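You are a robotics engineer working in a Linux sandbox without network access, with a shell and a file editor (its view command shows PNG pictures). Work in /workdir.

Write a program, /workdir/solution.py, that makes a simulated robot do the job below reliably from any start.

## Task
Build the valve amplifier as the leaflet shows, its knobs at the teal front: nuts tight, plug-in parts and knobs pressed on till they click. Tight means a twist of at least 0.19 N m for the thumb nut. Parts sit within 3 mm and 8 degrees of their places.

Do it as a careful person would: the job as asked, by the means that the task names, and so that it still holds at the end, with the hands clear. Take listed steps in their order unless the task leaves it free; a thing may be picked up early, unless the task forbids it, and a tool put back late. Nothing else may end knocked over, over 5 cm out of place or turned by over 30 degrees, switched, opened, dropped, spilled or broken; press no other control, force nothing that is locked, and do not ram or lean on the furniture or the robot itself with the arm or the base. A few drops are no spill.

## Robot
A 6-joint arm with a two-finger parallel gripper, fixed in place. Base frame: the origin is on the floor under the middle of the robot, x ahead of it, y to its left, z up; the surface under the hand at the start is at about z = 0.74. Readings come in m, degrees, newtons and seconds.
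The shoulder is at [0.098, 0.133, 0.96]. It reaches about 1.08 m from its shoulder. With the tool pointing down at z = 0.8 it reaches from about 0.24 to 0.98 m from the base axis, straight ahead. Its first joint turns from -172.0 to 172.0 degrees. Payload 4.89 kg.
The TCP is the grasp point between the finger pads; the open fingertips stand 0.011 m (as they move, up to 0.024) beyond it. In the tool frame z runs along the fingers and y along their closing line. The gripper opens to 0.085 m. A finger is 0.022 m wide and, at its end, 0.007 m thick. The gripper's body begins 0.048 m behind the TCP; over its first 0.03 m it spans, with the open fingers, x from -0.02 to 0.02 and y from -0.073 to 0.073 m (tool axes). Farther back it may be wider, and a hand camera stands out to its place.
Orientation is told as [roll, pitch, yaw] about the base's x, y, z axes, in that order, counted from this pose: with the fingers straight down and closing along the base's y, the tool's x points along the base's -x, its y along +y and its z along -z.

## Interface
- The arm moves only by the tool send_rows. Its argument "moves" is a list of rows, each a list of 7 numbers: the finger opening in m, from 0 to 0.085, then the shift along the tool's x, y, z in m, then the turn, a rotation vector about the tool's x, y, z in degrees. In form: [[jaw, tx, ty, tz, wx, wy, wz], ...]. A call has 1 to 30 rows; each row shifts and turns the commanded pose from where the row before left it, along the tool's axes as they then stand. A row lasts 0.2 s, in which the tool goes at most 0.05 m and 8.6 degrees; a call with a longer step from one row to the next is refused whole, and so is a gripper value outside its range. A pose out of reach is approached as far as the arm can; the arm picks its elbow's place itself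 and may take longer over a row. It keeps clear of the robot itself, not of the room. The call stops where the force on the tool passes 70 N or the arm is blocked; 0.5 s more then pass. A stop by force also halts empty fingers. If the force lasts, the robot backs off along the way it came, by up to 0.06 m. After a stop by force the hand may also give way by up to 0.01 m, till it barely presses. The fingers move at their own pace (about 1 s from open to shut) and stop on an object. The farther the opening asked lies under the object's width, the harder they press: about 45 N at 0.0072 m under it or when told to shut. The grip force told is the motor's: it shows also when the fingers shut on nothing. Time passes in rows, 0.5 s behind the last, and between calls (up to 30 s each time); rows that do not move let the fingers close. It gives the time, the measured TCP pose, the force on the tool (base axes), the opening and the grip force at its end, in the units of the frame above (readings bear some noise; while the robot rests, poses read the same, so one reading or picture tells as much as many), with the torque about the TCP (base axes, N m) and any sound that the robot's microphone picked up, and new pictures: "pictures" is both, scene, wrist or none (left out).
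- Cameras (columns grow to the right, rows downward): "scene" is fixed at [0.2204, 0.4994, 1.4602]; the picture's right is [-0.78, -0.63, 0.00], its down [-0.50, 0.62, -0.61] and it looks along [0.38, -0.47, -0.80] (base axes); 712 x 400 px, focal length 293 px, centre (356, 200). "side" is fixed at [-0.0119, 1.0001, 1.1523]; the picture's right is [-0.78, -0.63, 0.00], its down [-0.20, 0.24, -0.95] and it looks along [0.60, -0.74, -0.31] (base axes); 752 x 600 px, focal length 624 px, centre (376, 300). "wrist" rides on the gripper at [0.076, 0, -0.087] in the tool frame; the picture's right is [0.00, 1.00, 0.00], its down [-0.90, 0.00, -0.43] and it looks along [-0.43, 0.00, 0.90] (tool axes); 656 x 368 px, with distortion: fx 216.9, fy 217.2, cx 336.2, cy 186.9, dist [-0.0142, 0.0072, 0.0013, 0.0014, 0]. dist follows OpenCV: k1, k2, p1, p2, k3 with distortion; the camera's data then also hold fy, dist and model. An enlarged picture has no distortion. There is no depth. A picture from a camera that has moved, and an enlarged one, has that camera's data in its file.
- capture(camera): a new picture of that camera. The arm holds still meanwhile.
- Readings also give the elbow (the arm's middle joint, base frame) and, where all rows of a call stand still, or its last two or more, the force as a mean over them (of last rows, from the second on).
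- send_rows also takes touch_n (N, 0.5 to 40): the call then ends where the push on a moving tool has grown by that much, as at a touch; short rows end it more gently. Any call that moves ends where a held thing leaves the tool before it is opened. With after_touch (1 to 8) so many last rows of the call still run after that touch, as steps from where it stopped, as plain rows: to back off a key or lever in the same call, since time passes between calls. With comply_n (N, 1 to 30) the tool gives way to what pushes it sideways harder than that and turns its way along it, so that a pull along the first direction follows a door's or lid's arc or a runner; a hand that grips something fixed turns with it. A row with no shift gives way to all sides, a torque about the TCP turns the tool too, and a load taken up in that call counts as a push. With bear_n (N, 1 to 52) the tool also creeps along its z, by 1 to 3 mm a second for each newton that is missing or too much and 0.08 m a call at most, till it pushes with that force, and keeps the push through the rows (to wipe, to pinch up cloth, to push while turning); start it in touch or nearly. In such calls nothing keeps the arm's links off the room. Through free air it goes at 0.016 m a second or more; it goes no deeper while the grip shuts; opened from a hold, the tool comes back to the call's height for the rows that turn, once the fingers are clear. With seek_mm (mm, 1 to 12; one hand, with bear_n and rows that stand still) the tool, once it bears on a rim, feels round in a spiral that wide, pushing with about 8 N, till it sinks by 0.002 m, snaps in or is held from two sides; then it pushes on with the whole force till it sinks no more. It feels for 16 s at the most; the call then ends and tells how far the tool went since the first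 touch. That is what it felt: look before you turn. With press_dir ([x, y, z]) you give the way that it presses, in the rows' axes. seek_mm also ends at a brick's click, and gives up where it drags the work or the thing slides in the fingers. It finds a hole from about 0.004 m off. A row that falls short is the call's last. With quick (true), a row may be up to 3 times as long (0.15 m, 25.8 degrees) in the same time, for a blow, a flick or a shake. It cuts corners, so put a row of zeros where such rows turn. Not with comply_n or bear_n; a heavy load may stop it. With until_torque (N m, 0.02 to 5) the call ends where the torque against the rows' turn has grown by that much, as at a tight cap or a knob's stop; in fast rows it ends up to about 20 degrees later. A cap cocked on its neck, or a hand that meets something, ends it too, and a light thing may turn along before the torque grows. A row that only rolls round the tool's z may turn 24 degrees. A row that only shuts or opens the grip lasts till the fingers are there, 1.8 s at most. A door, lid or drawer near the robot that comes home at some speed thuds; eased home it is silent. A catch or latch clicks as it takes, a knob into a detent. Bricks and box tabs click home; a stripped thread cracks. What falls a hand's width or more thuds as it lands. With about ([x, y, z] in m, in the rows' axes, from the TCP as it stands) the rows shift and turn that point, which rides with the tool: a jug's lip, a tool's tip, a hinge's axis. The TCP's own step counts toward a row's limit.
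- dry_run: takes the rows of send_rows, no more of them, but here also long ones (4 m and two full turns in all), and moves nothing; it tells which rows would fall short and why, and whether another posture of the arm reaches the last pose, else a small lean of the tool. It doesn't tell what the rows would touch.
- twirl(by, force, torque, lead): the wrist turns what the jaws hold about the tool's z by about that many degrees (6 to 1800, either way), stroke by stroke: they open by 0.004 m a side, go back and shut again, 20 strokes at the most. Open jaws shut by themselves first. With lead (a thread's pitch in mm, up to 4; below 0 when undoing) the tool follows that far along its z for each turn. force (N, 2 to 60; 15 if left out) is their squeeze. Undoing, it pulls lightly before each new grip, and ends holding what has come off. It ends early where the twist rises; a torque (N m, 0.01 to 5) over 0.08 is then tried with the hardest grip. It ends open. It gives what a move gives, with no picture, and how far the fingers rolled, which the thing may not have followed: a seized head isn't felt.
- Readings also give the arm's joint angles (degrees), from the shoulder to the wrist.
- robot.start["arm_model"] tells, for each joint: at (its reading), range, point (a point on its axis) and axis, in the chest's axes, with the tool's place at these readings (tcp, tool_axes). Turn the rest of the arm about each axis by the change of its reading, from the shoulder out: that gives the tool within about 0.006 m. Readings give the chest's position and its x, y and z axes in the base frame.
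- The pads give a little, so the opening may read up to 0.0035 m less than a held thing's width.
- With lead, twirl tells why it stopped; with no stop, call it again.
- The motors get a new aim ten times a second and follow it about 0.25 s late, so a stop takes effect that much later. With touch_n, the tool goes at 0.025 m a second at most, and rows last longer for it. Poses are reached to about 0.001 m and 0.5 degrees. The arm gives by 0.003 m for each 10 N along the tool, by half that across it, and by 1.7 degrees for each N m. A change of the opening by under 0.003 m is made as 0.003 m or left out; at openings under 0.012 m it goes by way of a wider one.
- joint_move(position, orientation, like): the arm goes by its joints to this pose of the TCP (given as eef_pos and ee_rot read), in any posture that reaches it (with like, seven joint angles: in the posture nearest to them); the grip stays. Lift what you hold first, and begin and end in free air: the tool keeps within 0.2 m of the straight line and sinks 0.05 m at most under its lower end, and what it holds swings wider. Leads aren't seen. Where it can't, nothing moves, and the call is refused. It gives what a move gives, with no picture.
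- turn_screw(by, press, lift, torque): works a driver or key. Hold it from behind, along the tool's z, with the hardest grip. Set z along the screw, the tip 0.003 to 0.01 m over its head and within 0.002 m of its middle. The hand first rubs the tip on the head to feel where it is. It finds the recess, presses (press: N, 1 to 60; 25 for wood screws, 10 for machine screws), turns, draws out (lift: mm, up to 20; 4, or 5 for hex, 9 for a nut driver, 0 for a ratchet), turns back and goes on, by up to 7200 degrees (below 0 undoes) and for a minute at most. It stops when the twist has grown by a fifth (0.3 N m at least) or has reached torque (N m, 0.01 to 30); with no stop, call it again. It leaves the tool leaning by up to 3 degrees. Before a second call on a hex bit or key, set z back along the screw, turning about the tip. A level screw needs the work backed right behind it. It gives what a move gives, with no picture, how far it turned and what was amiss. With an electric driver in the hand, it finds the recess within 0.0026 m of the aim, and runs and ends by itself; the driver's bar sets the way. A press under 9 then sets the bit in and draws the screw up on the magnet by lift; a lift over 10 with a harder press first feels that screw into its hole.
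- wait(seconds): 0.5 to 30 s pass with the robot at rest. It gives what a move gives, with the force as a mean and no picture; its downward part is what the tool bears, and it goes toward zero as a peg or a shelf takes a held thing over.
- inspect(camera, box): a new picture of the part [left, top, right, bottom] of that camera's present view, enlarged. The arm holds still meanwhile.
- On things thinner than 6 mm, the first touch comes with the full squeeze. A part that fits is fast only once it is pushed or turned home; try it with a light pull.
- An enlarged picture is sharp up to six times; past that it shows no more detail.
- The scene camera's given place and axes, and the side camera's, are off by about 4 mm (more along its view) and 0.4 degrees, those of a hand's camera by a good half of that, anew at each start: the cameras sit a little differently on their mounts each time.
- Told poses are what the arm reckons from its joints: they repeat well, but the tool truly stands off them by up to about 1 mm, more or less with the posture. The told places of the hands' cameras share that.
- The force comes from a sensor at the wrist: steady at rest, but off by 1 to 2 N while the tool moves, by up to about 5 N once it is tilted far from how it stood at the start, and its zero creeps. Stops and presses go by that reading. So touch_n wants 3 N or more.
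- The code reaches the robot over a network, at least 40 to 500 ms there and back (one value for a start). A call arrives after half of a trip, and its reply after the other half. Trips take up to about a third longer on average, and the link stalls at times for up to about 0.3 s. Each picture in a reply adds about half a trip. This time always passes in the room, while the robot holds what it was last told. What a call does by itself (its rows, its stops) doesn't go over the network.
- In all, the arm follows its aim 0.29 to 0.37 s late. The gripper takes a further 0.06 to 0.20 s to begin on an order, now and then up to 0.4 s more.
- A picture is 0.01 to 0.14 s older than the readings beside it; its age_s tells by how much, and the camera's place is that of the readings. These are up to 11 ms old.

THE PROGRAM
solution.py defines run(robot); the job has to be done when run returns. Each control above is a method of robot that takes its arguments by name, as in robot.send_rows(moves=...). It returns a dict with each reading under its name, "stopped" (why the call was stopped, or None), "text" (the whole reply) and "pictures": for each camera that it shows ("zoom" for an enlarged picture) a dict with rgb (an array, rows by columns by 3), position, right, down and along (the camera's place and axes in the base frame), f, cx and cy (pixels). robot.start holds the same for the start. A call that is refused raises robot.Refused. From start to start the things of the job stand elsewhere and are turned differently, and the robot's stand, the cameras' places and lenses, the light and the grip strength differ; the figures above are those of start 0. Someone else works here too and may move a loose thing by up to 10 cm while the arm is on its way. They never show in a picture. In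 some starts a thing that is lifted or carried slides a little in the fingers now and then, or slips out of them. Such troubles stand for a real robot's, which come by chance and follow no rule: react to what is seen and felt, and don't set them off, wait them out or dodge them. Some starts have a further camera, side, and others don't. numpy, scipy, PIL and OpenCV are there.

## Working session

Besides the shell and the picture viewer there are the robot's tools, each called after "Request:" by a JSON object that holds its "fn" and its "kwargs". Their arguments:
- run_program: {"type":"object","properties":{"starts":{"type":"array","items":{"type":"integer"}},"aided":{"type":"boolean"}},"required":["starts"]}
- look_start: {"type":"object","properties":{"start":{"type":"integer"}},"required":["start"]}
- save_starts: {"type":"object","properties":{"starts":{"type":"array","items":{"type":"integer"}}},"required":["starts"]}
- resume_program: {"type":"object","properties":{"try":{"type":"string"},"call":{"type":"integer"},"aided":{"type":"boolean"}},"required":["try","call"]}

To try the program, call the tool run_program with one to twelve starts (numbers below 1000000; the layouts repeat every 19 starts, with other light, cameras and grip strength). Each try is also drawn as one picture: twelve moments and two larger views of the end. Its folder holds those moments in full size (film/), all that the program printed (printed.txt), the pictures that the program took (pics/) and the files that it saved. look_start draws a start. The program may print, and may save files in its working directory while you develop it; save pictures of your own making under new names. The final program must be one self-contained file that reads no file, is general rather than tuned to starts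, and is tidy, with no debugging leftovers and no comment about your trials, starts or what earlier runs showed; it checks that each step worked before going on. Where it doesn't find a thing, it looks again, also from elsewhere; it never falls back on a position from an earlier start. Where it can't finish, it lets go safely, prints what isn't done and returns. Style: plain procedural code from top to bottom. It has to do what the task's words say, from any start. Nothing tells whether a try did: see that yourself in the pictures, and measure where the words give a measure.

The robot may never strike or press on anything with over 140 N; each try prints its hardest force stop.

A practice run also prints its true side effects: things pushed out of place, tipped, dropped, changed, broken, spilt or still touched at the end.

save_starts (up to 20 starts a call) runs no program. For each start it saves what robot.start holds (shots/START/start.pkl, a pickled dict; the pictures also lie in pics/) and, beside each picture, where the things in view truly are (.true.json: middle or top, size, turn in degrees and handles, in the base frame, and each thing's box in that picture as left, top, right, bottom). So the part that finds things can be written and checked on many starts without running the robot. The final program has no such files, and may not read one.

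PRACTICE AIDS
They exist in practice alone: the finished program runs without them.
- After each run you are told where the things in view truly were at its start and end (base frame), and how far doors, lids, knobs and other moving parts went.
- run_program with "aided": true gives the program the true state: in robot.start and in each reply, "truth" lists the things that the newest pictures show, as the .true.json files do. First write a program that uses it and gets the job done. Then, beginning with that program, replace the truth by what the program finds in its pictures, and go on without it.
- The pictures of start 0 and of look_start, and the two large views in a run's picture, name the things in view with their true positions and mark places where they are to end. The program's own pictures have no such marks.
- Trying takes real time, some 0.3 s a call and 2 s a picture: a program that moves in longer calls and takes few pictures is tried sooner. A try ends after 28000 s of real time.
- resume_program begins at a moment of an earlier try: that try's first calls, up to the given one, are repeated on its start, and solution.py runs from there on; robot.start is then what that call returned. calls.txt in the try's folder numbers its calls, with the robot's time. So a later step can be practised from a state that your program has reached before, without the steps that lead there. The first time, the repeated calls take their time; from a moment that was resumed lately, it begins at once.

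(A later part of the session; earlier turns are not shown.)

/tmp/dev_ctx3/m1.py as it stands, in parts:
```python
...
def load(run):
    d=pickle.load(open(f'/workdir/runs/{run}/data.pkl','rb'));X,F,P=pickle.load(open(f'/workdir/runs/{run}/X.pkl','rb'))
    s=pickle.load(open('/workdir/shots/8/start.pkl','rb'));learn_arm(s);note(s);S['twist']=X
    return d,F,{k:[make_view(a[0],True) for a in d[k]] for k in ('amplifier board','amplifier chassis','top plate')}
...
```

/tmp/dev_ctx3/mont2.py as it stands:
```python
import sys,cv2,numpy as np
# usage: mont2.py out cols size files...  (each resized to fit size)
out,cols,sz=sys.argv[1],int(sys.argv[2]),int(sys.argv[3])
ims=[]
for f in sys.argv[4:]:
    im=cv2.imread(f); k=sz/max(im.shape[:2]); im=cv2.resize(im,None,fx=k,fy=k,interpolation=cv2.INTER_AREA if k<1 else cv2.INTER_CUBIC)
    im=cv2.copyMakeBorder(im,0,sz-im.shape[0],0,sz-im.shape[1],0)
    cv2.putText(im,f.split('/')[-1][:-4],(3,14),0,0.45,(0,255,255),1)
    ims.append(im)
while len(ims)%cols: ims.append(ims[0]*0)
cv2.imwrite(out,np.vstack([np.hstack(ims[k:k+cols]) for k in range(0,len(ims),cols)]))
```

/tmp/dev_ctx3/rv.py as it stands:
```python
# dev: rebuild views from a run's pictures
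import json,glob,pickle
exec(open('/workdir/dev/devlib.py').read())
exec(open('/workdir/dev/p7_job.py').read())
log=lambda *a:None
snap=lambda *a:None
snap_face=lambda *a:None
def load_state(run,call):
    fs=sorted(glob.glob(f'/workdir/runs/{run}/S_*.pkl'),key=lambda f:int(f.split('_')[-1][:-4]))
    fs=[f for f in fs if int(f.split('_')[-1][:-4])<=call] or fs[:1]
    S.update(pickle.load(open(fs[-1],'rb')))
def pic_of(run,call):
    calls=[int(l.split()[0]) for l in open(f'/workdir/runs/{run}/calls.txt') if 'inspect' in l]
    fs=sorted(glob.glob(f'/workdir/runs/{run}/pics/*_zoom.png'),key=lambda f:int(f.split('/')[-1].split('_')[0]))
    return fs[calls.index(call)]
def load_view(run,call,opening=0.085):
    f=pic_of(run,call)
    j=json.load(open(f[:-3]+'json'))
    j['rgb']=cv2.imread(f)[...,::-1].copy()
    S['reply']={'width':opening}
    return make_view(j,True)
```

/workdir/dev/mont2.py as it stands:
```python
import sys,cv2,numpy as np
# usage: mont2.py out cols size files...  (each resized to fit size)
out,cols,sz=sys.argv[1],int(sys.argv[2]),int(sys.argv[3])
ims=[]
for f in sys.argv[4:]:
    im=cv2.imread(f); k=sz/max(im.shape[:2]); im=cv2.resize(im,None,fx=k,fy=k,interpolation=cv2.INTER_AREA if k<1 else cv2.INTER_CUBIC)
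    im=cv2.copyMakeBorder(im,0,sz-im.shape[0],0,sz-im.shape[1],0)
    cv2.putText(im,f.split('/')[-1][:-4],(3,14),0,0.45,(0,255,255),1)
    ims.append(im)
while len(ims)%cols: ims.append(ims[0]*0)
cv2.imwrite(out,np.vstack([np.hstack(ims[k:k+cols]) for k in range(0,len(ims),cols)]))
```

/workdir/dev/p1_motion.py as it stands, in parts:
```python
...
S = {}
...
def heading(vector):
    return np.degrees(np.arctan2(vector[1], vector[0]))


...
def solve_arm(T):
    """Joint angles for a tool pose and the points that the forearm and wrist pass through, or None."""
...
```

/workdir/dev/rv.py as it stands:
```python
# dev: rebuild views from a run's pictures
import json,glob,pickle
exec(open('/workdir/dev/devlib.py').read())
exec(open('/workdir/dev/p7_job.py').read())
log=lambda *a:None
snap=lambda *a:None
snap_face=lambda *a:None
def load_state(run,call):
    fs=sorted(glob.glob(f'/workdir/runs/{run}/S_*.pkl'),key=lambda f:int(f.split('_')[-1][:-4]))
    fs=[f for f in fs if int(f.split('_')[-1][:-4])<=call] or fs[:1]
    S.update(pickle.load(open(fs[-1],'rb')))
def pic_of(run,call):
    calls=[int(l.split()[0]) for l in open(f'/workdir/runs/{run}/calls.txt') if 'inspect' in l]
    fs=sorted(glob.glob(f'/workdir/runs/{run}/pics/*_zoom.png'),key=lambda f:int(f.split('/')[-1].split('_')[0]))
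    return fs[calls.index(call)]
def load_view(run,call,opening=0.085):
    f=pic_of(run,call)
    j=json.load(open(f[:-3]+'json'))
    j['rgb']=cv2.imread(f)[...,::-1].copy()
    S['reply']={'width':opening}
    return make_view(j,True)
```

```bash
cd /workdir/runs
for s in 39 42 48 49 52; do echo == $s; grep -E "!" 022_start$s/log.txt | head -3 | cut -c1-330; done; echo; for s in 38 43; do echo == $s; grep -E "twirl|nut [0-9]|trouble|!" 022_start$s/log.txt | grep -vE "snap|confirm|shut nut|grip nut|found" | tail -32 | head -24| cut -c1-200; done
```

```text
== 39
     2 c2    ! send_rows {'out of reach, approached as far as the arm can': "row 14 (row 14: the arm would meet the robot's body; short by 0.032 m and 4.0 degrees)"}
    15 c5    ! send_rows {'out of reach, approached as far as the arm can': "row 6 (row 6: the arm would meet the robot's body; short by 0.04 m and 3.0 degrees)"}
    26 c8    ! send_rows {'out of reach, approached as far as the arm can': "row 5 (row 5: the arm would meet the robot's body; short by 0.008 m and 0.0 degrees)"}
== 42
    17 c6    ! send_rows {'out of reach, approached as far as the arm can': "row 7 (row 7: the arm would meet the robot's body; short by 0.007 m and 1.0 degrees)"}
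    20 c7    ! send_rows {'out of reach, approached as far as the arm can': "row 1 (row 1: the arm would meet the robot's body; short by 0.004 m and 0.0 degrees)"}
    38 c13    ! send_rows {'out of reach, approached as far as the arm can': "row 8 (row 8: the arm would meet the robot's body; short by 0.045 m and 6.0 degrees)"}
== 48
     2 c2    ! send_rows {'out of reach, approached as far as the arm can': "row 20 (row 20: the arm would meet the robot's body; short by 0.021 m and 3.0 degrees)"}
    16 c5    ! send_rows {'out of reach, approached as far as the arm can': "row 6 (row 6: the arm would meet the robot's body; short by 0.036 m and 3.0 degrees)"}
    28 c8    ! send_rows {'out of reach, approached as far as the arm can': "row 3 (row 3: the arm would meet the robot's body; short by 0.004 m and 0.0 degrees)"}
== 49
    26 c7    ! send_rows {'out of reach, approached as far as the arm can': "row 7 (row 7: the arm would meet the robot's body; short by 0.044 m and 6.0 degrees)"}
    28 c8    ! send_rows {'out of reach, approached as far as the arm can': "row 1 (row 1: the arm would meet the robot's body; short by 0.005 m and 0.0 degrees)"}
    29 c9    ! send_rows {'out of reach, approached as far as the arm can': "row 1 (row 1: the arm would meet the robot's body; short by 0.004 m and 0.0 degrees)"}
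== 52
     3 c2    ! send_rows {'out of reach, approached as far as the arm can': "row 11 (row 11: the arm would meet the robot's body; short by 0.033 m and 4.0 degrees)"}
    16 c5    ! send_rows {'out of reach, approached as far as the arm can': "row 6 (row 6: the arm would meet the robot's body; short by 0.041 m and 3.0 degrees)"}
    28 c8    ! send_rows {'out of reach, approached as far as the arm can': "row 5 (row 5: the arm would meet the robot's body; short by 0.013 m and 1.0 degrees)"}

== 38
  1520 c425 twirl 450.00 None <1.4 -0.3 0.4|0.6 0.4 91.1> 12.70
  1565 c428 twirl 450.00 None <1.7 0.3 0.8|-0.1 -0.2 91.0> 12.70
  1611 c431 twirl 450.00 None <1.9 0.3 0.0|0.5 0.1 91.4> 12.70
  1665 c434 twirl 450.00 None <2.2 -0.3 0.0|0.2 0.1 89.7> 12.70
  1672 c437 trouble the nut did not run down tight
  1737 c460 twirl 450.00 None <0.1 -0.6 -4.2|-0.1 0.1 90.2> 37.20
  1773 c463 twirl 450.00 None <0.1 -0.6 0.3|-0.3 0.1 90.1> 36.00
  1810 c466 twirl 450.00 None <-0.1 -0.4 1.6|-0.2 0.4 90.2> 36.00
  1847 c469 twirl 450.00 None <0.0 -0.8 1.5|0.4 0.4 90.4> 36.40
  1852 c472    ! twirl {'stopped': 'the twist at the wrist rose to the torque asked for'}
  1891 c472 twirl 380.00 the twist at the wrist rose to the torque asked for <-0.2 -0.1 1.0|-0.2 -0.1 -32.7> 36.40
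  1894 c475 nut 0.82 <0.4 -0.5 0.4|0.4 0.3 0.0>
  1902 c478 trouble the nut is not where it was
  1916 c487 trouble the nut cannot be gripped where it lies
  1918 c488 trouble the nut cannot be gripped where it lies
  1920 c489 trouble the nut cannot be gripped where it lies
  1922 c490 trouble the nut cannot be gripped where it lies
  1922 c491    ! send_rows {'out of reach, approached as far as the arm can': 'row 1 (row 1: joint 3 at its end (1 is at the shoulder); short by 0.011 m and 0.0 degrees)'}
  1923 c491 trouble the arm fell short of its aim
  1923 c492    ! send_rows {'out of reach, approached as far as the arm can': 'row 1 (row 1: joint 3 at its end (1 is at the shoulder); short by 0.006 m and 0.0 degrees)'}
  1924 c492 trouble the arm fell short of its aim
  1924 c493    ! send_rows {'out of reach, approached as far as the arm can': 'row 1 (row 1: joint 3 at its end (1 is at the shoulder); short by 0.006 m and 0.0 degrees)'}
  1926 c493 trouble the arm fell short of its aim
  1926 c494    ! send_rows {'out of reach, approached as far as the arm can': 'row 1 (row 1: joint 3 at its end (1 is at the shoulder); short by 0.006 m and 0.0 degrees)'}
== 43
  1182 c427    ! twirl {'stopped': 'the twist at the wrist rose to the torque asked for'}
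  1199 c427 twirl 102.00 the twist at the wrist rose to the torque asked for <0.8 0.4 0.9|-0.2 -0.0 84.7> 37.50
  1204 c430 nut 0.91 <0.0 0.2 -0.2|-0.1 -0.5 0.0>
  1226 c445    ! twirl {'stopped': 'the grip shut on nothing'}
  1248 c445 twirl 160.00 the grip shut on nothing <0.8 0.7 -4.7|0.3 -0.0 -19.7> 0.00
  1302 c448 twirl 450.00 None <0.4 0.5 -0.1|-0.0 -0.2 91.6> 12.70
  1307 c451    ! twirl {'stopped': 'it turns too hard, or the strokes slip, at about 0.09 N m'}
  1335 c451 twirl 217.00 it turns too hard, or the strokes slip, at about 0.09 N m <-0.2 1.2 -0.1|0.1 0.1 73.0> 12.70
  1339 c454    ! twirl {'stopped': 'it turns too hard, or the strokes slip, at about 0.10 N m'}
  1366 c454 twirl 165.00 it turns too hard, or the strokes slip, at about 0.10 N m <0.0 1.6 0.4|-0.1 -0.4 -1.0> 12.70
  1410 c457 twirl 450.00 None <-0.2 1.7 -0.2|-0.0 0.2 92.3> 12.70
  1467 c460 twirl 450.00 None <0.2 2.3 -0.6|-0.3 -0.0 91.6> 12.70
  1523 c463 twirl 450.00 None <-0.0 1.7 -0.0|0.5 0.0 93.8> 12.70
  1528 c466    ! twirl {'stopped': 'it turns too hard, or the strokes slip, at about 0.11 N m'}
  1578 c466 twirl 356.00 it turns too hard, or the strokes slip, at about 0.11 N m <0.4 1.5 -0.2|-0.2 0.3 36.3> 12.70
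  1622 c469 twirl 450.00 None <-0.1 1.9 -0.4|0.3 0.3 91.0> 12.70
  1668 c472 twirl 450.00 None <-0.4 0.8 -0.0|0.5 0.2 91.7> 12.70
  1715 c475 twirl 450.00 None <0.1 2.8 -0.6|-0.6 -0.2 90.5> 12.70
  1720 c478    ! twirl {'stopped': 'it turns too hard, or the strokes slip, at about 0.08 N m'}
  1749 c478 twirl 233.00 it turns too hard, or the strokes slip, at about 0.08 N m <-0.1 1.1 -0.2|0.0 0.2 95.5> 12.70
  1755 c481 trouble the nut did not run down tight
  1767 c490 trouble the nut cannot be gripped where it lies
  1769 c491 trouble the nut cannot be gripped where it lies
  1770 c492 trouble the nut cannot be gripped where it lies
```

```bash
cd /workdir/runs; for s in 38 43 41 44; do echo == $s; grep -E "twirl|nut [0-9]|trouble|!|lower|press" 022_start$s/log.txt | awk -v s=$s '(s==38 && $1>1060 && $1<1300) || (s==43 && $1>1195 && $1<1250) || (s==41 && $1>620 && $1<1000 && !/twirl/)' | cut -c1-230; done; echo; for s in 38 40 41 43 44 47; do grep -B12 "twirl [0-9]" 022_start$s/log.txt | grep -E "lower" | awk -v s=$s '{printf "%s:%s ",s,$4}'; echo; done; grep "twirl [0-9]" 022_start44/log.txt | cut -c1-120 | head -40
```

```text
== 38
  1063 c380 twirl 450.00 None <0.1 1.0 0.9|0.9 -0.0 89.8> 36.70
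  1068 c383    ! twirl {'stopped': 'the twist at the wrist rose to the torque asked for'}
  1096 c383 twirl 295.00 the twist at the wrist rose to the torque asked for <0.3 -0.2 0.4|-0.1 -0.1 74.7> 37.60
  1101 c386 nut 0.83 <0.0 -0.2 0.5|0.2 -0.3 0.0>
  1107 c389 confirm nut 0.88 0.95 [-1.01 -0.11 0.0000]
  1113 c392 shut nut 24.80 24.40 31.30 [-0.20 0.50 0.20]
  1119 c398 grip nut 0.93 0.93 [0.12 0.0145 -0.16] [-0.0080 0.19 -0.0008]
  1123 c400 lower 7.49 [0.20 -1.10 -0.90] True
  1123 c401    ! twirl {'stopped': 'the grip shut on nothing'}
  1145 c401 twirl 160.00 the grip shut on nothing <0.5 -0.4 -4.8|0.2 -0.1 -20.0> 0.00
  1200 c404 twirl 450.00 None <1.1 -1.0 -0.3|0.5 0.4 91.5> 12.70
  1245 c407 twirl 450.00 None <0.5 -1.0 0.0|0.5 -0.1 92.1> 12.70
  1291 c410 twirl 450.00 None <1.0 -0.9 0.2|0.2 -0.2 90.2> 12.70
== 43
  1199 c427 twirl 102.00 the twist at the wrist rose to the torque asked for <0.8 0.4 0.9|-0.2 -0.0 84.7> 37.50
  1204 c430 nut 0.91 <0.0 0.2 -0.2|-0.1 -0.5 0.0>
  1209 c433 confirm nut 0.89 0.95 [-0.23 -0.35 0.0000]
  1215 c436 shut nut 24.80 24.40 30.50 [0.30 -0.40 0.70]
  1222 c442 grip nut 0.95 0.93 [-0.19 -0.0162 0.27] [0.05 -0.18 0.0003]
  1226 c444 lower 5.82 [1.10 2.60 -1.40] True
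  1226 c445    ! twirl {'stopped': 'the grip shut on nothing'}
  1248 c445 twirl 160.00 the grip shut on nothing <0.8 0.7 -4.7|0.3 -0.0 -19.7> 0.00
== 41
   638 c306 lower 0.41 [-0.40 0.00 -0.10] True
   646 c310 confirm nut 0.94 0.95 [-1.46 0.10 0.0000]
   652 c313 shut nut 24.80 24.40 39.80 [-0.10 0.40 -0.30]
   659 c319 grip nut 0.96 0.96 [-0.0040 -0.03 0.05] [0.02 0.06 -0.0001]
   663 c321 lower 5.95 [2.90 -0.30 0.20] True
   842 c337 nut 0.86 <0.8 0.6 0.7|-0.2 0.4 -0.0>
   847 c340 confirm nut 0.89 0.95 [-1.31 0.24 0.0000]
   854 c343 shut nut 24.80 24.40 39.90 [-1.00 -0.80 -0.40]
   860 c349 grip nut 0.96 0.96 [-0.05 -0.0092 0.08] [0.04 -0.04 0.0004]
   865 c351 lower 5.65 [-0.80 0.00 0.30] True
== 44

38:0.22 38:6.99 38:6.69 38:7.49 38:6.99 
40:-0.34 40:6.32 40:6.32 40:6.12 40:6.42 
41:0.41 41:5.95 41:5.65 41:6.80 41:5.85 
43:11.71 43:-0.41 43:5.72 43:5.22 43:5.82 
44:12.22 44:-0.0126 44:7.76 44:5.96 44:8.87 44:6.16 
47:0.03 47:6.52 47:6.42 47:6.52 47:6.22 
   918 c375 twirl 450.00 None <1.2 -0.5 -6.7|0.0 -0.1 90.0> 38.10
   955 c378 twirl 450.00 None <1.4 -0.3 1.3|-0.1 -0.3 89.6> 37.50
   992 c381 twirl 450.00 None <1.3 -0.4 1.1|-0.5 -0.1 90.0> 37.50
  1029 c384 twirl 450.00 None <1.1 0.0 1.3|0.2 0.2 89.5> 38.10
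  1066 c387 twirl 450.00 None <1.2 -0.4 1.3|0.0 0.4 90.1> 38.10
  1099 c390 twirl 161.00 the twist at the wrist rose to the torque asked for <0.9 -0.1 0.2|0.0 -0.0 -9.6> 37.50
  1162 c408 twirl 450.00 None <1.3 0.1 -6.8|0.5 0.1 89.7> 37.50
  1199 c411 twirl 450.00 None <1.4 0.2 1.3|0.5 -0.2 89.6> 36.00
  1237 c414 twirl 450.00 None <1.4 0.2 0.5|0.1 -0.7 89.8> 36.30
  1274 c417 twirl 450.00 None <1.3 -0.3 0.9|-0.3 -0.3 89.7> 37.20
  1321 c420 twirl 414.00 the twist at the wrist rose to the torque asked for <1.4 0.3 0.5|-0.2 -0.3 64.7> 37.50
  1386 c438 twirl 450.00 None <1.5 -0.3 -8.0|0.3 -0.5 90.0> 37.50
  1423 c441 twirl 450.00 None <1.6 0.0 1.5|-0.0 -0.3 89.8> 37.20
  1461 c444 twirl 450.00 None <0.7 -0.5 2.2|0.0 -0.4 90.1> 37.20
  1499 c447 twirl 450.00 None <1.9 -0.1 0.4|-0.0 -0.1 89.7> 37.20
  1536 c450 twirl 450.00 None <2.0 0.3 0.8|-0.4 -0.1 89.9> 37.20
  1559 c453 twirl 99.00 the twist at the wrist rose to the torque asked for <1.7 0.2 -0.2|-0.2 -0.3 56.2> 36.30
  1624 c471 twirl 450.00 None <1.7 0.2 -6.0|0.2 -0.4 89.7> 36.90
  1662 c474 twirl 450.00 None <1.3 0.5 0.4|-0.0 -0.4 89.9> 37.20
  1699 c477 twirl 450.00 None <1.4 0.5 1.3|-0.2 -0.2 90.0> 36.30
  1737 c480 twirl 450.00 None <1.4 0.3 1.1|0.2 0.0 89.6> 37.50
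  1775 c483 twirl 450.00 None <1.4 0.5 1.2|0.5 -0.7 89.9> 37.20
  1796 c486 twirl 38.00 the twist at the wrist rose to the torque asked for <1.5 0.4 0.0|-0.3 -0.0 -8.6> 36.30
```

```bash
cd /workdir/runs; cat > /tmp/t5.py <<'E'
exec(open('/workdir/dev/rv.py').read())
import sys,os
fs=[]
for a in sys.argv[1:]:
    s,c=a.split(':'); r=os.path.basename(sorted(glob.glob(f'/workdir/runs/*_start{s}'))[-1])
    calls=[int(l.split()[0]) for l in open(f'/workdir/runs/{r}/calls.txt') if 'inspect' in l]
    c=[k for k in calls if k>=int(c)][0]
    im=np.clip(cv2.imread(pic_of(r,c))[::-1,::-1]*1.2,0,255).astype(np.uint8); im=cv2.resize(im,(500,280),interpolation=cv2.INTER_AREA)
    cv2.putText(im,f'{s}:{c}',(3,14),0,0.5,(0,255,255),1); fs.append(im)
while len(fs)%3: fs.append(fs[0]*0)
cv2.imwrite('/tmp/m.png',np.vstack([np.hstack(fs[k:k+3]) for k in range(0,len(fs),3)]))
E
cp /tmp/t5.py ../dev/pp.py; grep -E "found|trouble" 022_start38/log.txt 022_start43/log.txt 022_start41/log.txt 022_start45/log.txt | awk '$2>100' | grep -v gripped | grep -v short | cut -c1-150; python3 ../dev/pp.py 38:398 38:438 38:443 43:442 43:482 43:487 45:288 45:291 45:293
```

```text
022_start38/log.txt:  1672 c437 trouble the nut did not run down tight
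022_start38/log.txt:  1684 c446 found nut 0.91 <799.9 71.3 752.1|-67.8 70.2 67.8>
022_start38/log.txt:  1902 c478 trouble the nut is not where it was
022_start38/log.txt:  1916 c487 found nut 0.96 <618.8 279.7 815.2|0.9 91.9 -0.9>
022_start43/log.txt:   446 c215 trouble the relay is not where it was
022_start43/log.txt:   460 c224 found relay 1.29 <453.7 623.6 751.0|-91.5 51.7 91.5>
022_start43/log.txt:   482 c233 trouble the relay is not where it was
022_start43/log.txt:   496 c242 found relay 1.13 <440.4 646.1 751.0|46.0 81.2 -46.0>
022_start43/log.txt:  1755 c481 trouble the nut did not run down tight
022_start43/log.txt:  1767 c490 found nut 0.93 <766.6 345.5 753.2|-63.8 72.6 63.8>
022_start41/log.txt:  1058 c376 trouble the nut slipped out of the fingers
022_start41/log.txt:  1071 c385 found nut 1.41 <587.7 -447.1 740.9|0.0 0.0 0.0>
022_start41/log.txt:  1083 c392 trouble the nut slipped out of the fingers
022_start41/log.txt:  1097 c401 found nut 1.45 <584.9 -450.3 740.9|0.0 -0.0 0.0>
022_start41/log.txt:  1112 c409 trouble the nut slipped out of the fingers
022_start41/log.txt:  1126 c418 found nut 1.46 <577.8 -444.7 740.9|0.0 -0.0 -0.0>
022_start45/log.txt:   520 c285 trouble the sleeve slipped out of the fingers
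022_start45/log.txt:   531 c294 found sleeve 0.84 <335.5 186.6 747.8|2.4 90.0 -2.4>
```

View /tmp/m.png

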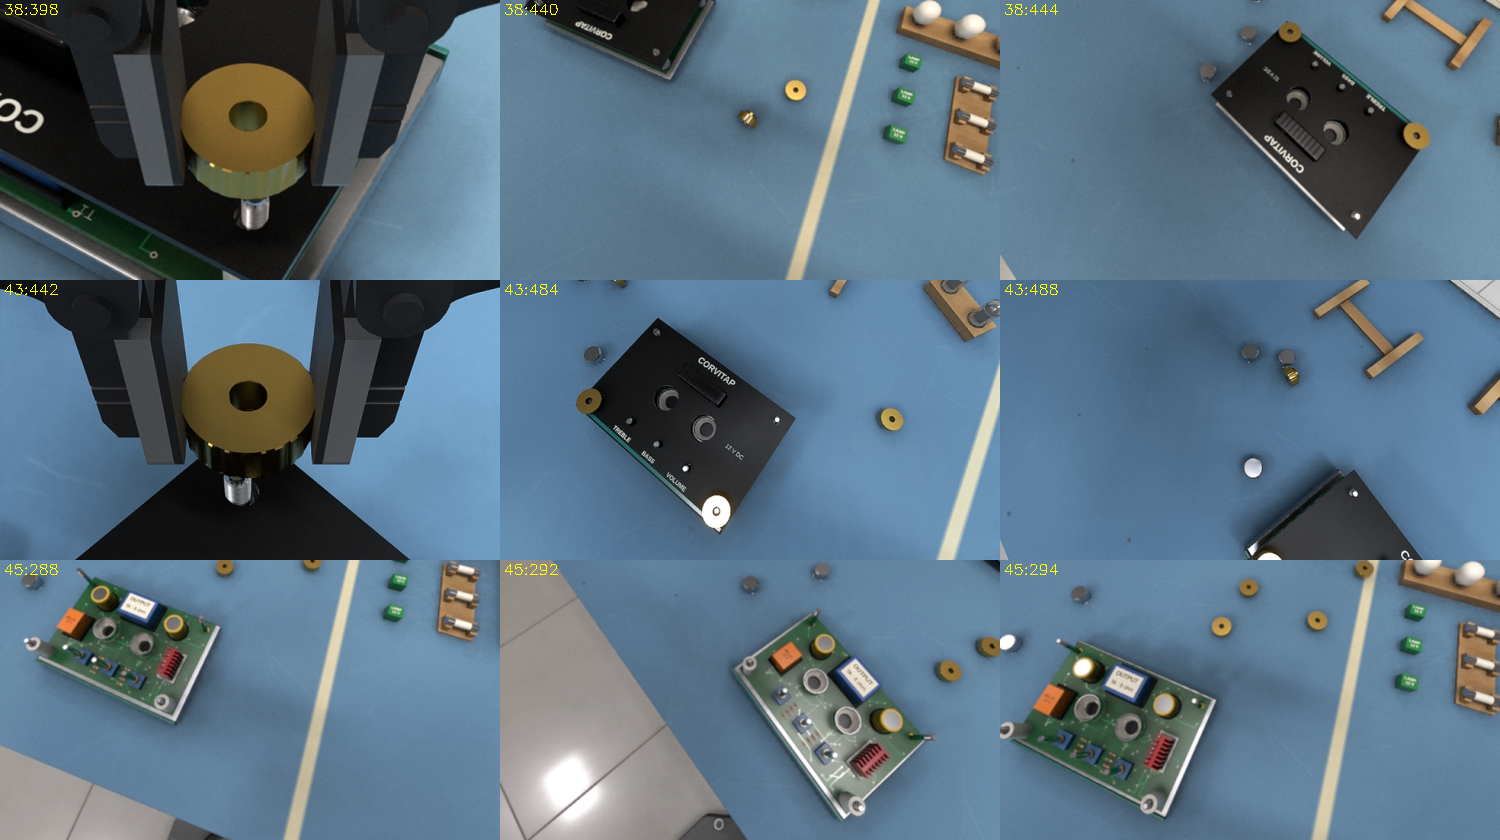

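```bash
cd /workdir/runs; awk '$1>1040 && $1<1150' 022_start41/log.txt | cut -c1-210; echo; awk '$1>500 && $1<525' 022_start45/log.txt | cut -c1-260;  grep -E "deck|study" 022_start45/log.txt | cut -c1-120; grep -B4 -A3 trouble 022_start40/log.txt 022_start44/log.txt | cut -c21-200;  awk '$1>415 && $1<510' 022_start43/log.txt | cut -c1-160
```

```text
  1042 c367 nut 0.85 <0.4 0.1 0.8|0.1 0.2 -0.0>
  1044 c368 DONE nut
  1044 c368 plan nut True <0.0 0.0 27.6|68.9 166.3 0.0> <454.8 -254.1 801.9|0.0 -0.0 14.3>
  1048 c370 confirm nut 0.93 0.95 [-1.56 -0.06 0.0000]
  1054 c373 shut nut 23.90 24.40 40.00 [-1.70 0.00 -0.20]
  1054 c374 held 0.95 [-0.31 0.14 -0.33] [-0.31 -0.45 -0.0019]
  1056 c376    ! send_rows {'stopped': 'stopped in row 6: the held thing left the tool; the commanded pose is now the measured one'}
  1058 c376 trouble the nut slipped out of the fingers
  1071 c385 found nut 1.41 <587.7 -447.1 740.9|0.0 0.0 0.0>
  1071 c385 plan nut True <0.0 0.0 27.6|68.9 166.3 0.0> <454.8 -254.1 801.9|0.0 -0.0 14.3>
  1074 c387 confirm nut 0.95 0.95 [0.23 -0.12 -0.0000]
  1081 c390 shut nut 23.90 24.40 39.90 [-0.50 0.20 0.60]
  1081 c391 held 0.98 [-0.69 0.14 0.76] [-0.29 -0.45 -0.0008]
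  1081 c392    ! send_rows {'stopped': 'stopped in row 5: the held thing left the tool; the commanded pose is now the measured one'}
  1083 c392 trouble the nut slipped out of the fingers
  1097 c401 found nut 1.45 <584.9 -450.3 740.9|0.0 -0.0 0.0>
  1097 c401 plan nut True <0.0 0.0 27.6|166.3 68.9 0.0> <454.8 -254.1 801.9|0.0 -0.0 104.3>
  1101 c403 confirm nut 0.93 0.95 [0.34 -0.26 -0.0000]
  1108 c406 shut nut 23.90 24.40 39.80 [-0.80 -0.10 0.00]
  1108 c407 held 0.96 [-0.07 0.12 1.00] [0.19 -0.47 0.0000]
  1111 c409    ! send_rows {'stopped': 'stopped in row 1: the held thing left the tool; the commanded pose is now the measured one'}
  1112 c409 trouble the nut slipped out of the fingers
  1126 c418 found nut 1.46 <577.8 -444.7 740.9|0.0 -0.0 -0.0>
  1126 c418 plan nut True <0.0 0.0 27.6|23.5 178.5 0.0> <454.8 -254.1 801.9|0.0 -0.0 -15.7>
  1130 c420 confirm nut 0.88 0.95 [-0.06 0.30 -0.0000]
  1137 c423 shut nut 24.80 24.40 39.60 [-0.80 -0.80 0.80]
  1137 c424 held 0.96 [-0.36 0.10 0.51] [0.07 -0.28 -0.0003]
  1142 c427 deck 0.83 <-0.5 -0.5 -0.0|0.0 0.0 -0.1>
  1144 c429 grip nut 0.95 0.95 [0.0159 -0.0077 -0.03] [0.03 -0.07 0.0003]
  1148 c431 lower 6.80 [-0.70 -0.30 0.80] True

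   503 c274 confirm sleeve 0.97 0.97 [-0.0040 1.36 0.0000]
   508 c277 shut sleeve 14.00 15.00 38.10 [-0.10 -0.40 0.10]
   508 c278 held 0.77 [-0.03 0.44 -0.08] [0.0039 0.06 -0.0036]
   513 c281 deck 0.84 <-0.0 -0.3 0.0|-0.0 -0.0 0.2>
   514 c283 grip sleeve 0.69 0.35 [0.17 -0.04 0.19] [0.06 0.06 0.0001]
   516 c285    ! send_rows {'stopped': 'stopped in row 20: the held thing left the tool; the commanded pose is now the measured one'}
   520 c285 trouble the sleeve slipped out of the fingers
    87 c41 study chassis 0.85 <416.4 283.8 741.2|-0.1 0.2 -93.4> <0.3 1.8 -4.2|0.2 0.3 -0.0> [0.21 0.00]
   112 c54 deck 0.72 <0.7 0.4 0.0|0.0 -0.0 -0.1>
   148 c72 study board 0.85 <417.4 284.1 765.3|-0.4 0.2 -93.5> <0.7 1.5 -3.6|0.2 0.2 -0.1> [0.16 0.00]
   192 c96 deck 0.80 <-0.1 0.4 0.0|-0.0 -0.0 0.0>
   247 c129 deck 0.83 <0.7 -0.3 0.0|-0.0 0.0 -0.1>
   281 c149 deck 0.86 <-0.1 -0.5 0.0|0.0 0.0 0.1>
   366 c195 deck 0.82 <-0.4 0.4 0.0|-0.0 -0.0 -0.0>
   459 c248 deck 0.83 <0.1 -0.5 0.0|0.0 -0.0 -0.1>
   487 c266 deck 0.86 <-0.1 0.1 0.0|0.0 0.0 -0.1>
   513 c281 deck 0.84 <-0.0 -0.3 0.0|-0.0 -0.0 0.2>
   262 c120 confirm capacitor 0.77 0.95 [-0.69 0.15 0.0000]
   262 c120 plan capacitor False <-16.8 0.0 14.2|69.3 69.3 69.3> <586.0 412.4 751.3|-110.4 29.6 110.4>
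   268 c122 confirm capacitor 0.69 0.96 [0.05 -0.34 0.0000]
   275 c125 shut capacitor 0.00 28.50 27.70 [0.00 0.00 0.40]
   277 c126 trouble the fingers did not close on the capacitor
   290 c135 found capacitor 1.39 <595.0 415.8 751.3|-67.9 70.1 67.9>
   293 c137 confirm capacitor 0.69 0.94 [0.0007 -0.03 0.0000]
   293 c137 plan capacitor False <-14.4 0.0 28.7|0.0 145.0 0.0> <509.6 547.4 740.3|0.0 0.0 60.0>

   307 c122 confirm capacitor 0.73 0.95 [0.70 0.34 -0.0000]
   307 c122 plan capacitor False <-17.2 0.0 14.2|127.3 0.0 127.3> <356.1 539.1 751.5|90.7 52.4 -90.7>
   310 c124 confirm capacitor 0.75 0.95 [0.29 0.0067 -0.0000]
   318 c127 shut capacitor 0.00 22.00 21.80 [-0.20 0.30 -0.50]
   320 c128 trouble the fingers did not close on the capacitor
   335 c137 found capacitor 1.35 <651.7 753.0 751.5|98.7 44.1 -98.7>
   339 c139 confirm capacitor 0.80 0.87 [-0.11 1.13 -0.0000]
   339 c139 plan capacitor False <-17.7 0.0 25.4|159.7 0.0 83.1> <349.0 526.9 740.5|0.0 0.0 -80.0>
   416 c202 press 10 {} <-0.2 0.5 1.0|-0.0 0.0 -0.1> [-1.80 -1.10 11.00] False None
   416 c203    ! send_rows {'heard': 'snap'}
   417 c203 press 36 {} <-0.2 0.9 -3.1|0.1 -0.0 -0.1> [-5.60 -1.80 29.80] True None
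   421 c206 DONE regulator
   426 c208 confirm relay 0.81 0.94 [18.28 -4.93 0.0000]
   429 c210 relay face 0.93
   429 c210 ink 0.0000 -0.0000 0.00
   435 c212 relay face 0.95
   435 c212 ink 0.15 5.78 -0.70
   435 c212 plan relay False <-15.2 0.0 28.4|0.0 145.0 0.0> <358.7 529.8 741.0|0.0 0.0 60.0>
   446 c215 confirm relay 0.90 0.00 [-0.72 1.19 -0.0000]
   446 c215 trouble the relay is not where it was
   460 c224 found relay 1.29 <453.7 623.6 751.0|-91.5 51.7 91.5>
   463 c226 confirm relay 0.83 0.94 [-14.15 21.70 0.0000]
   466 c228 relay face 0.98
   466 c228 ink 0.0000 -0.0000 0.00
   472 c230 relay face 0.86
   472 c230 ink 0.15 5.77 -0.70
   472 c230 plan relay False <-15.2 0.0 28.4|0.0 145.0 0.0> <358.7 529.8 741.0|0.0 0.0 60.0>
   482 c233 confirm relay 0.93 0.00 [-0.54 0.33 -0.0000]
   482 c233 trouble the relay is not where it was
   496 c242 found relay 1.13 <440.4 646.1 751.0|46.0 81.2 -46.0>
   500 c244 confirm relay 0.83 0.94 [-0.95 -0.46 0.0000]
   503 c246 relay face 0.99
   503 c246 ink 0.0000 -0.0000 0.00
   509 c248 relay face 0.89
   509 c248 ink 0.15 5.79 -0.72
   509 c248 plan relay False <-17.2 0.0 27.2|166.3 0.0 68.9> <310.7 609.8 741.0|-0.0 -0.0 -120.0>
```

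```bash
cd /workdir/runs; cat > /tmp/t6.py <<'E'
exec(open('/workdir/dev/rv.py').read())
for s in (39,42,48,49,52):
    for f in sorted(glob.glob(f'/workdir/runs/022_start{s}/S_*.pkl'),key=lambda f:int(f.split('_')[-1][:-4]))[:3]:
        S.update(pickle.load(open(f,'rb'))); T=S['tool']; a=solve_arm(T)
        print(s,f.split('_')[-1],T[:3,3],'r',round(np.linalg.norm((T[:3,3]-S['shoulder'])[:2]),3),'b',round(heading(T[:3,3]-S['shoulder'])),a and a[0].round(0), S['shoulder'])
    print('   scene cam',json.load(open(f'/workdir/runs/022_start{s}/pics/000_scene.json'))['position'])
E
python3 /tmp/t6.py; grep -h "shut nut" 02[12]_start*/log.txt | awk '{print $5}' | sort | uniq -c; awk '$1>215 && $1<270' 022_start40/log.txt | cut -c1-170; grep "found cap" 022_start40/log.txt
```

```text
39 2.pkl [ 0.071 -0.429  1.075] r 0.429 b -89 [-107.  -12.  111.  101.   89.  -19.] [0.06 0.   0.96]
39 5.pkl [ 0.031 -0.468  1.092] r 0.469 b -94 [-111.   -8.  107.  103.   89.  -17.] [0.06 0.   0.96]
39 8.pkl [ 0.018 -0.475  1.094] r 0.477 b -95 [-112.   -7.  106.  104.   88.  -17.] [0.06 0.   0.96]
   scene cam [0.2202, -0.4999, 1.461]
42 6.pkl [0.057 0.395 1.062] r 0.395 b 91 [ 71. -16. 115. 100.  90. -19.] [0.06 0.   0.96]
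42 13.pkl [0.053 0.397 1.063] r 0.397 b 91 [ 71. -16. 115. 100.  90. -20.] [0.06 0.   0.96]
42 20.pkl [0.058 0.395 1.064] r 0.395 b 90 [ 70. -16. 115.  99.  90. -20.] [0.06 0.   0.96]
   scene cam [0.4005, -0.4988, 1.3009]
48 2.pkl [ 0.068 -0.433  1.077] r 0.433 b -89 [-107.  -12.  111.  101.   89.  -19.] [ 0.06 -0.    0.96]
48 5.pkl [-0.003 -0.486  1.1  ] r 0.49 b -97 [-114.   -6.  104.  104.   88.  -17.] [ 0.06 -0.    0.96]
48 8.pkl [-0.029 -0.541  1.122] r 0.548 b -99 [-115.   -0.   97.  106.   87.  -15.] [ 0.06 -0.    0.96]
   scene cam [0.4002, 0.4989, 1.3063]
49 7.pkl [0.056 0.395 1.062] r 0.395 b 91 [ 71. -16. 115.  99.  90. -20.] [0.06 0.   0.96]
49 8.pkl [0.056 0.395 1.067] r 0.395 b 91 [ 71. -16. 114.  99.  90. -20.] [0.06 0.   0.96]
49 15.pkl [0.053 0.396 1.063] r 0.396 b 91 [ 71. -15. 115.  99.  90. -20.] [0.06 0.   0.96]
   scene cam [0.2198, -0.6488, 1.3065]
52 2.pkl [ 0.064 -0.438  1.079] r 0.438 b -89 [-108.  -11.  110.  101.   89.  -18.] [ 0.06 -0.    0.96]
52 5.pkl [ 0.027 -0.472  1.092] r 0.473 b -94 [-111.   -8.  106.  103.   88.  -17.] [ 0.06 -0.    0.96]
52 8.pkl [ 0.013 -0.479  1.096] r 0.482 b -96 [-113.   -7.  105.  104.   88.  -17.] [ 0.06 -0.    0.96]
   scene cam [0.2201, -0.6498, 1.46]
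      4 23.90
      3 24.00
      3 24.30
      2 24.40
      1 24.50
     17 24.80
      4 24.90
   223 c96 lower -0.57 [1.50 0.90 0.50] True
   228 c100 confirm capacitor 0.91 0.29 [-0.55 0.15 0.0000]
   228 c100 plan capacitor True <0.0 0.0 36.2|178.5 -23.5 0.0> <567.3 293.9 765.3|0.0 0.0 -75.8>
   231 c102 confirm capacitor 0.88 0.41 [0.10 0.03 0.0000]
   237 c105 shut capacitor 22.00 22.00 37.50 [0.30 0.00 0.30]
   237 c106 held 0.77 [-0.74 0.34 1.22] [0.45 -0.92 0.0051]
   242 c109 deck 0.88 <0.0 -0.2 0.0|-0.0 -0.0 0.1>
   244 c111 grip capacitor 0.80 0.77 [0.16 -0.03 -0.22] [0.17 0.46 0.0013]
   251 c113 lower 1.30 [0.30 -0.30 1.00] True
   253 c114 press 10 {} <-0.1 0.4 1.2|0.1 0.2 0.1> [-1.00 -0.30 9.50] False None
   253 c115    ! send_rows {'heard': 'snap'}
   254 c115 press 36 {} <-0.6 0.5 -6.6|0.1 0.2 0.2> [-6.40 -1.70 27.30] True None
   259 c118 DONE capacitor
   262 c120 confirm capacitor 0.77 0.95 [-0.69 0.15 0.0000]
   262 c120 plan capacitor False <-16.8 0.0 14.2|69.3 69.3 69.3> <586.0 412.4 751.3|-110.4 29.6 110.4>
   268 c122 confirm capacitor 0.69 0.96 [0.05 -0.34 0.0000]
    54 c29 found capacitor 1.40 <534.8 493.4 751.0|-34.8 85.0 34.8>
    54 c29 found capacitor 1.31 <506.6 390.8 751.0|32.0 85.8 -32.0>
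   290 c135 found capacitor 1.39 <595.0 415.8 751.3|-67.9 70.1 67.9>
```

View /workdir/runs/022_start39/film.png

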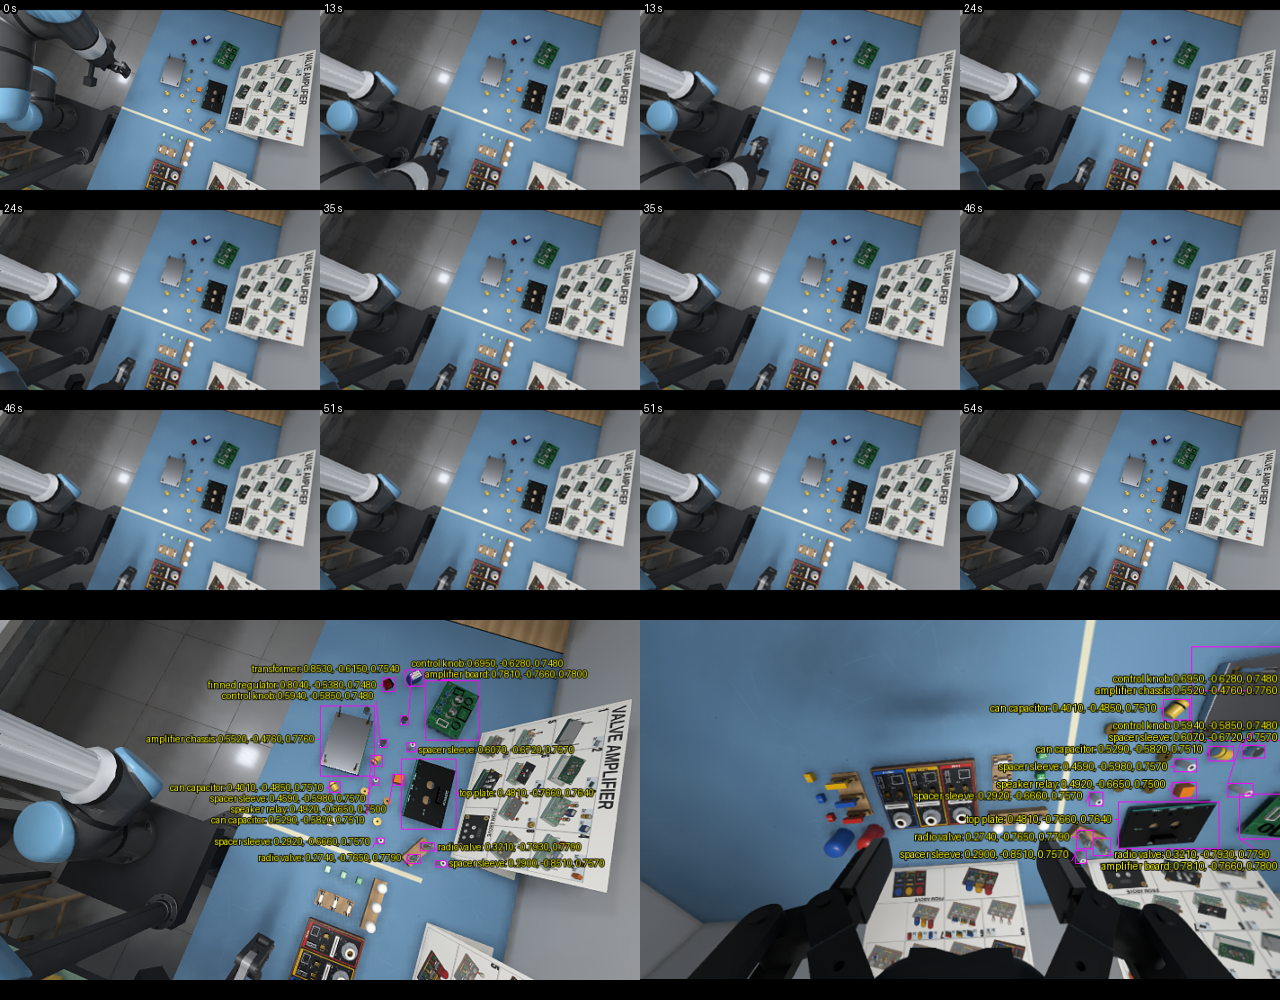

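```bash
cd /workdir; ls; ls dev; wc -l dev/p*.py
```

```text
dev
dev_old
pics
runs
shots
solution.py
start0
__pycache__
ba.py
build.py
devlib.py
lib0.py
m1.py
m2.py
m3.py
mock.py
mont.py
mont2.py
offline.py
orth.py
p0_debug.py
p1_motion.py
p2_shapes.py
p3_fit.py
p4_parts.py
p5_plan.py
p6_find.py
p7_job.py
pp.py
rv.py
shp.py
survey_collect.py
sv.py
   50 dev/p0_debug.py
  191 dev/p1_motion.py
   81 dev/p2_shapes.py
  139 dev/p3_fit.py
   74 dev/p4_parts.py
  294 dev/p5_plan.py
  234 dev/p6_find.py
  472 dev/p7_job.py
   11 dev/pp.py
 1546 total
```

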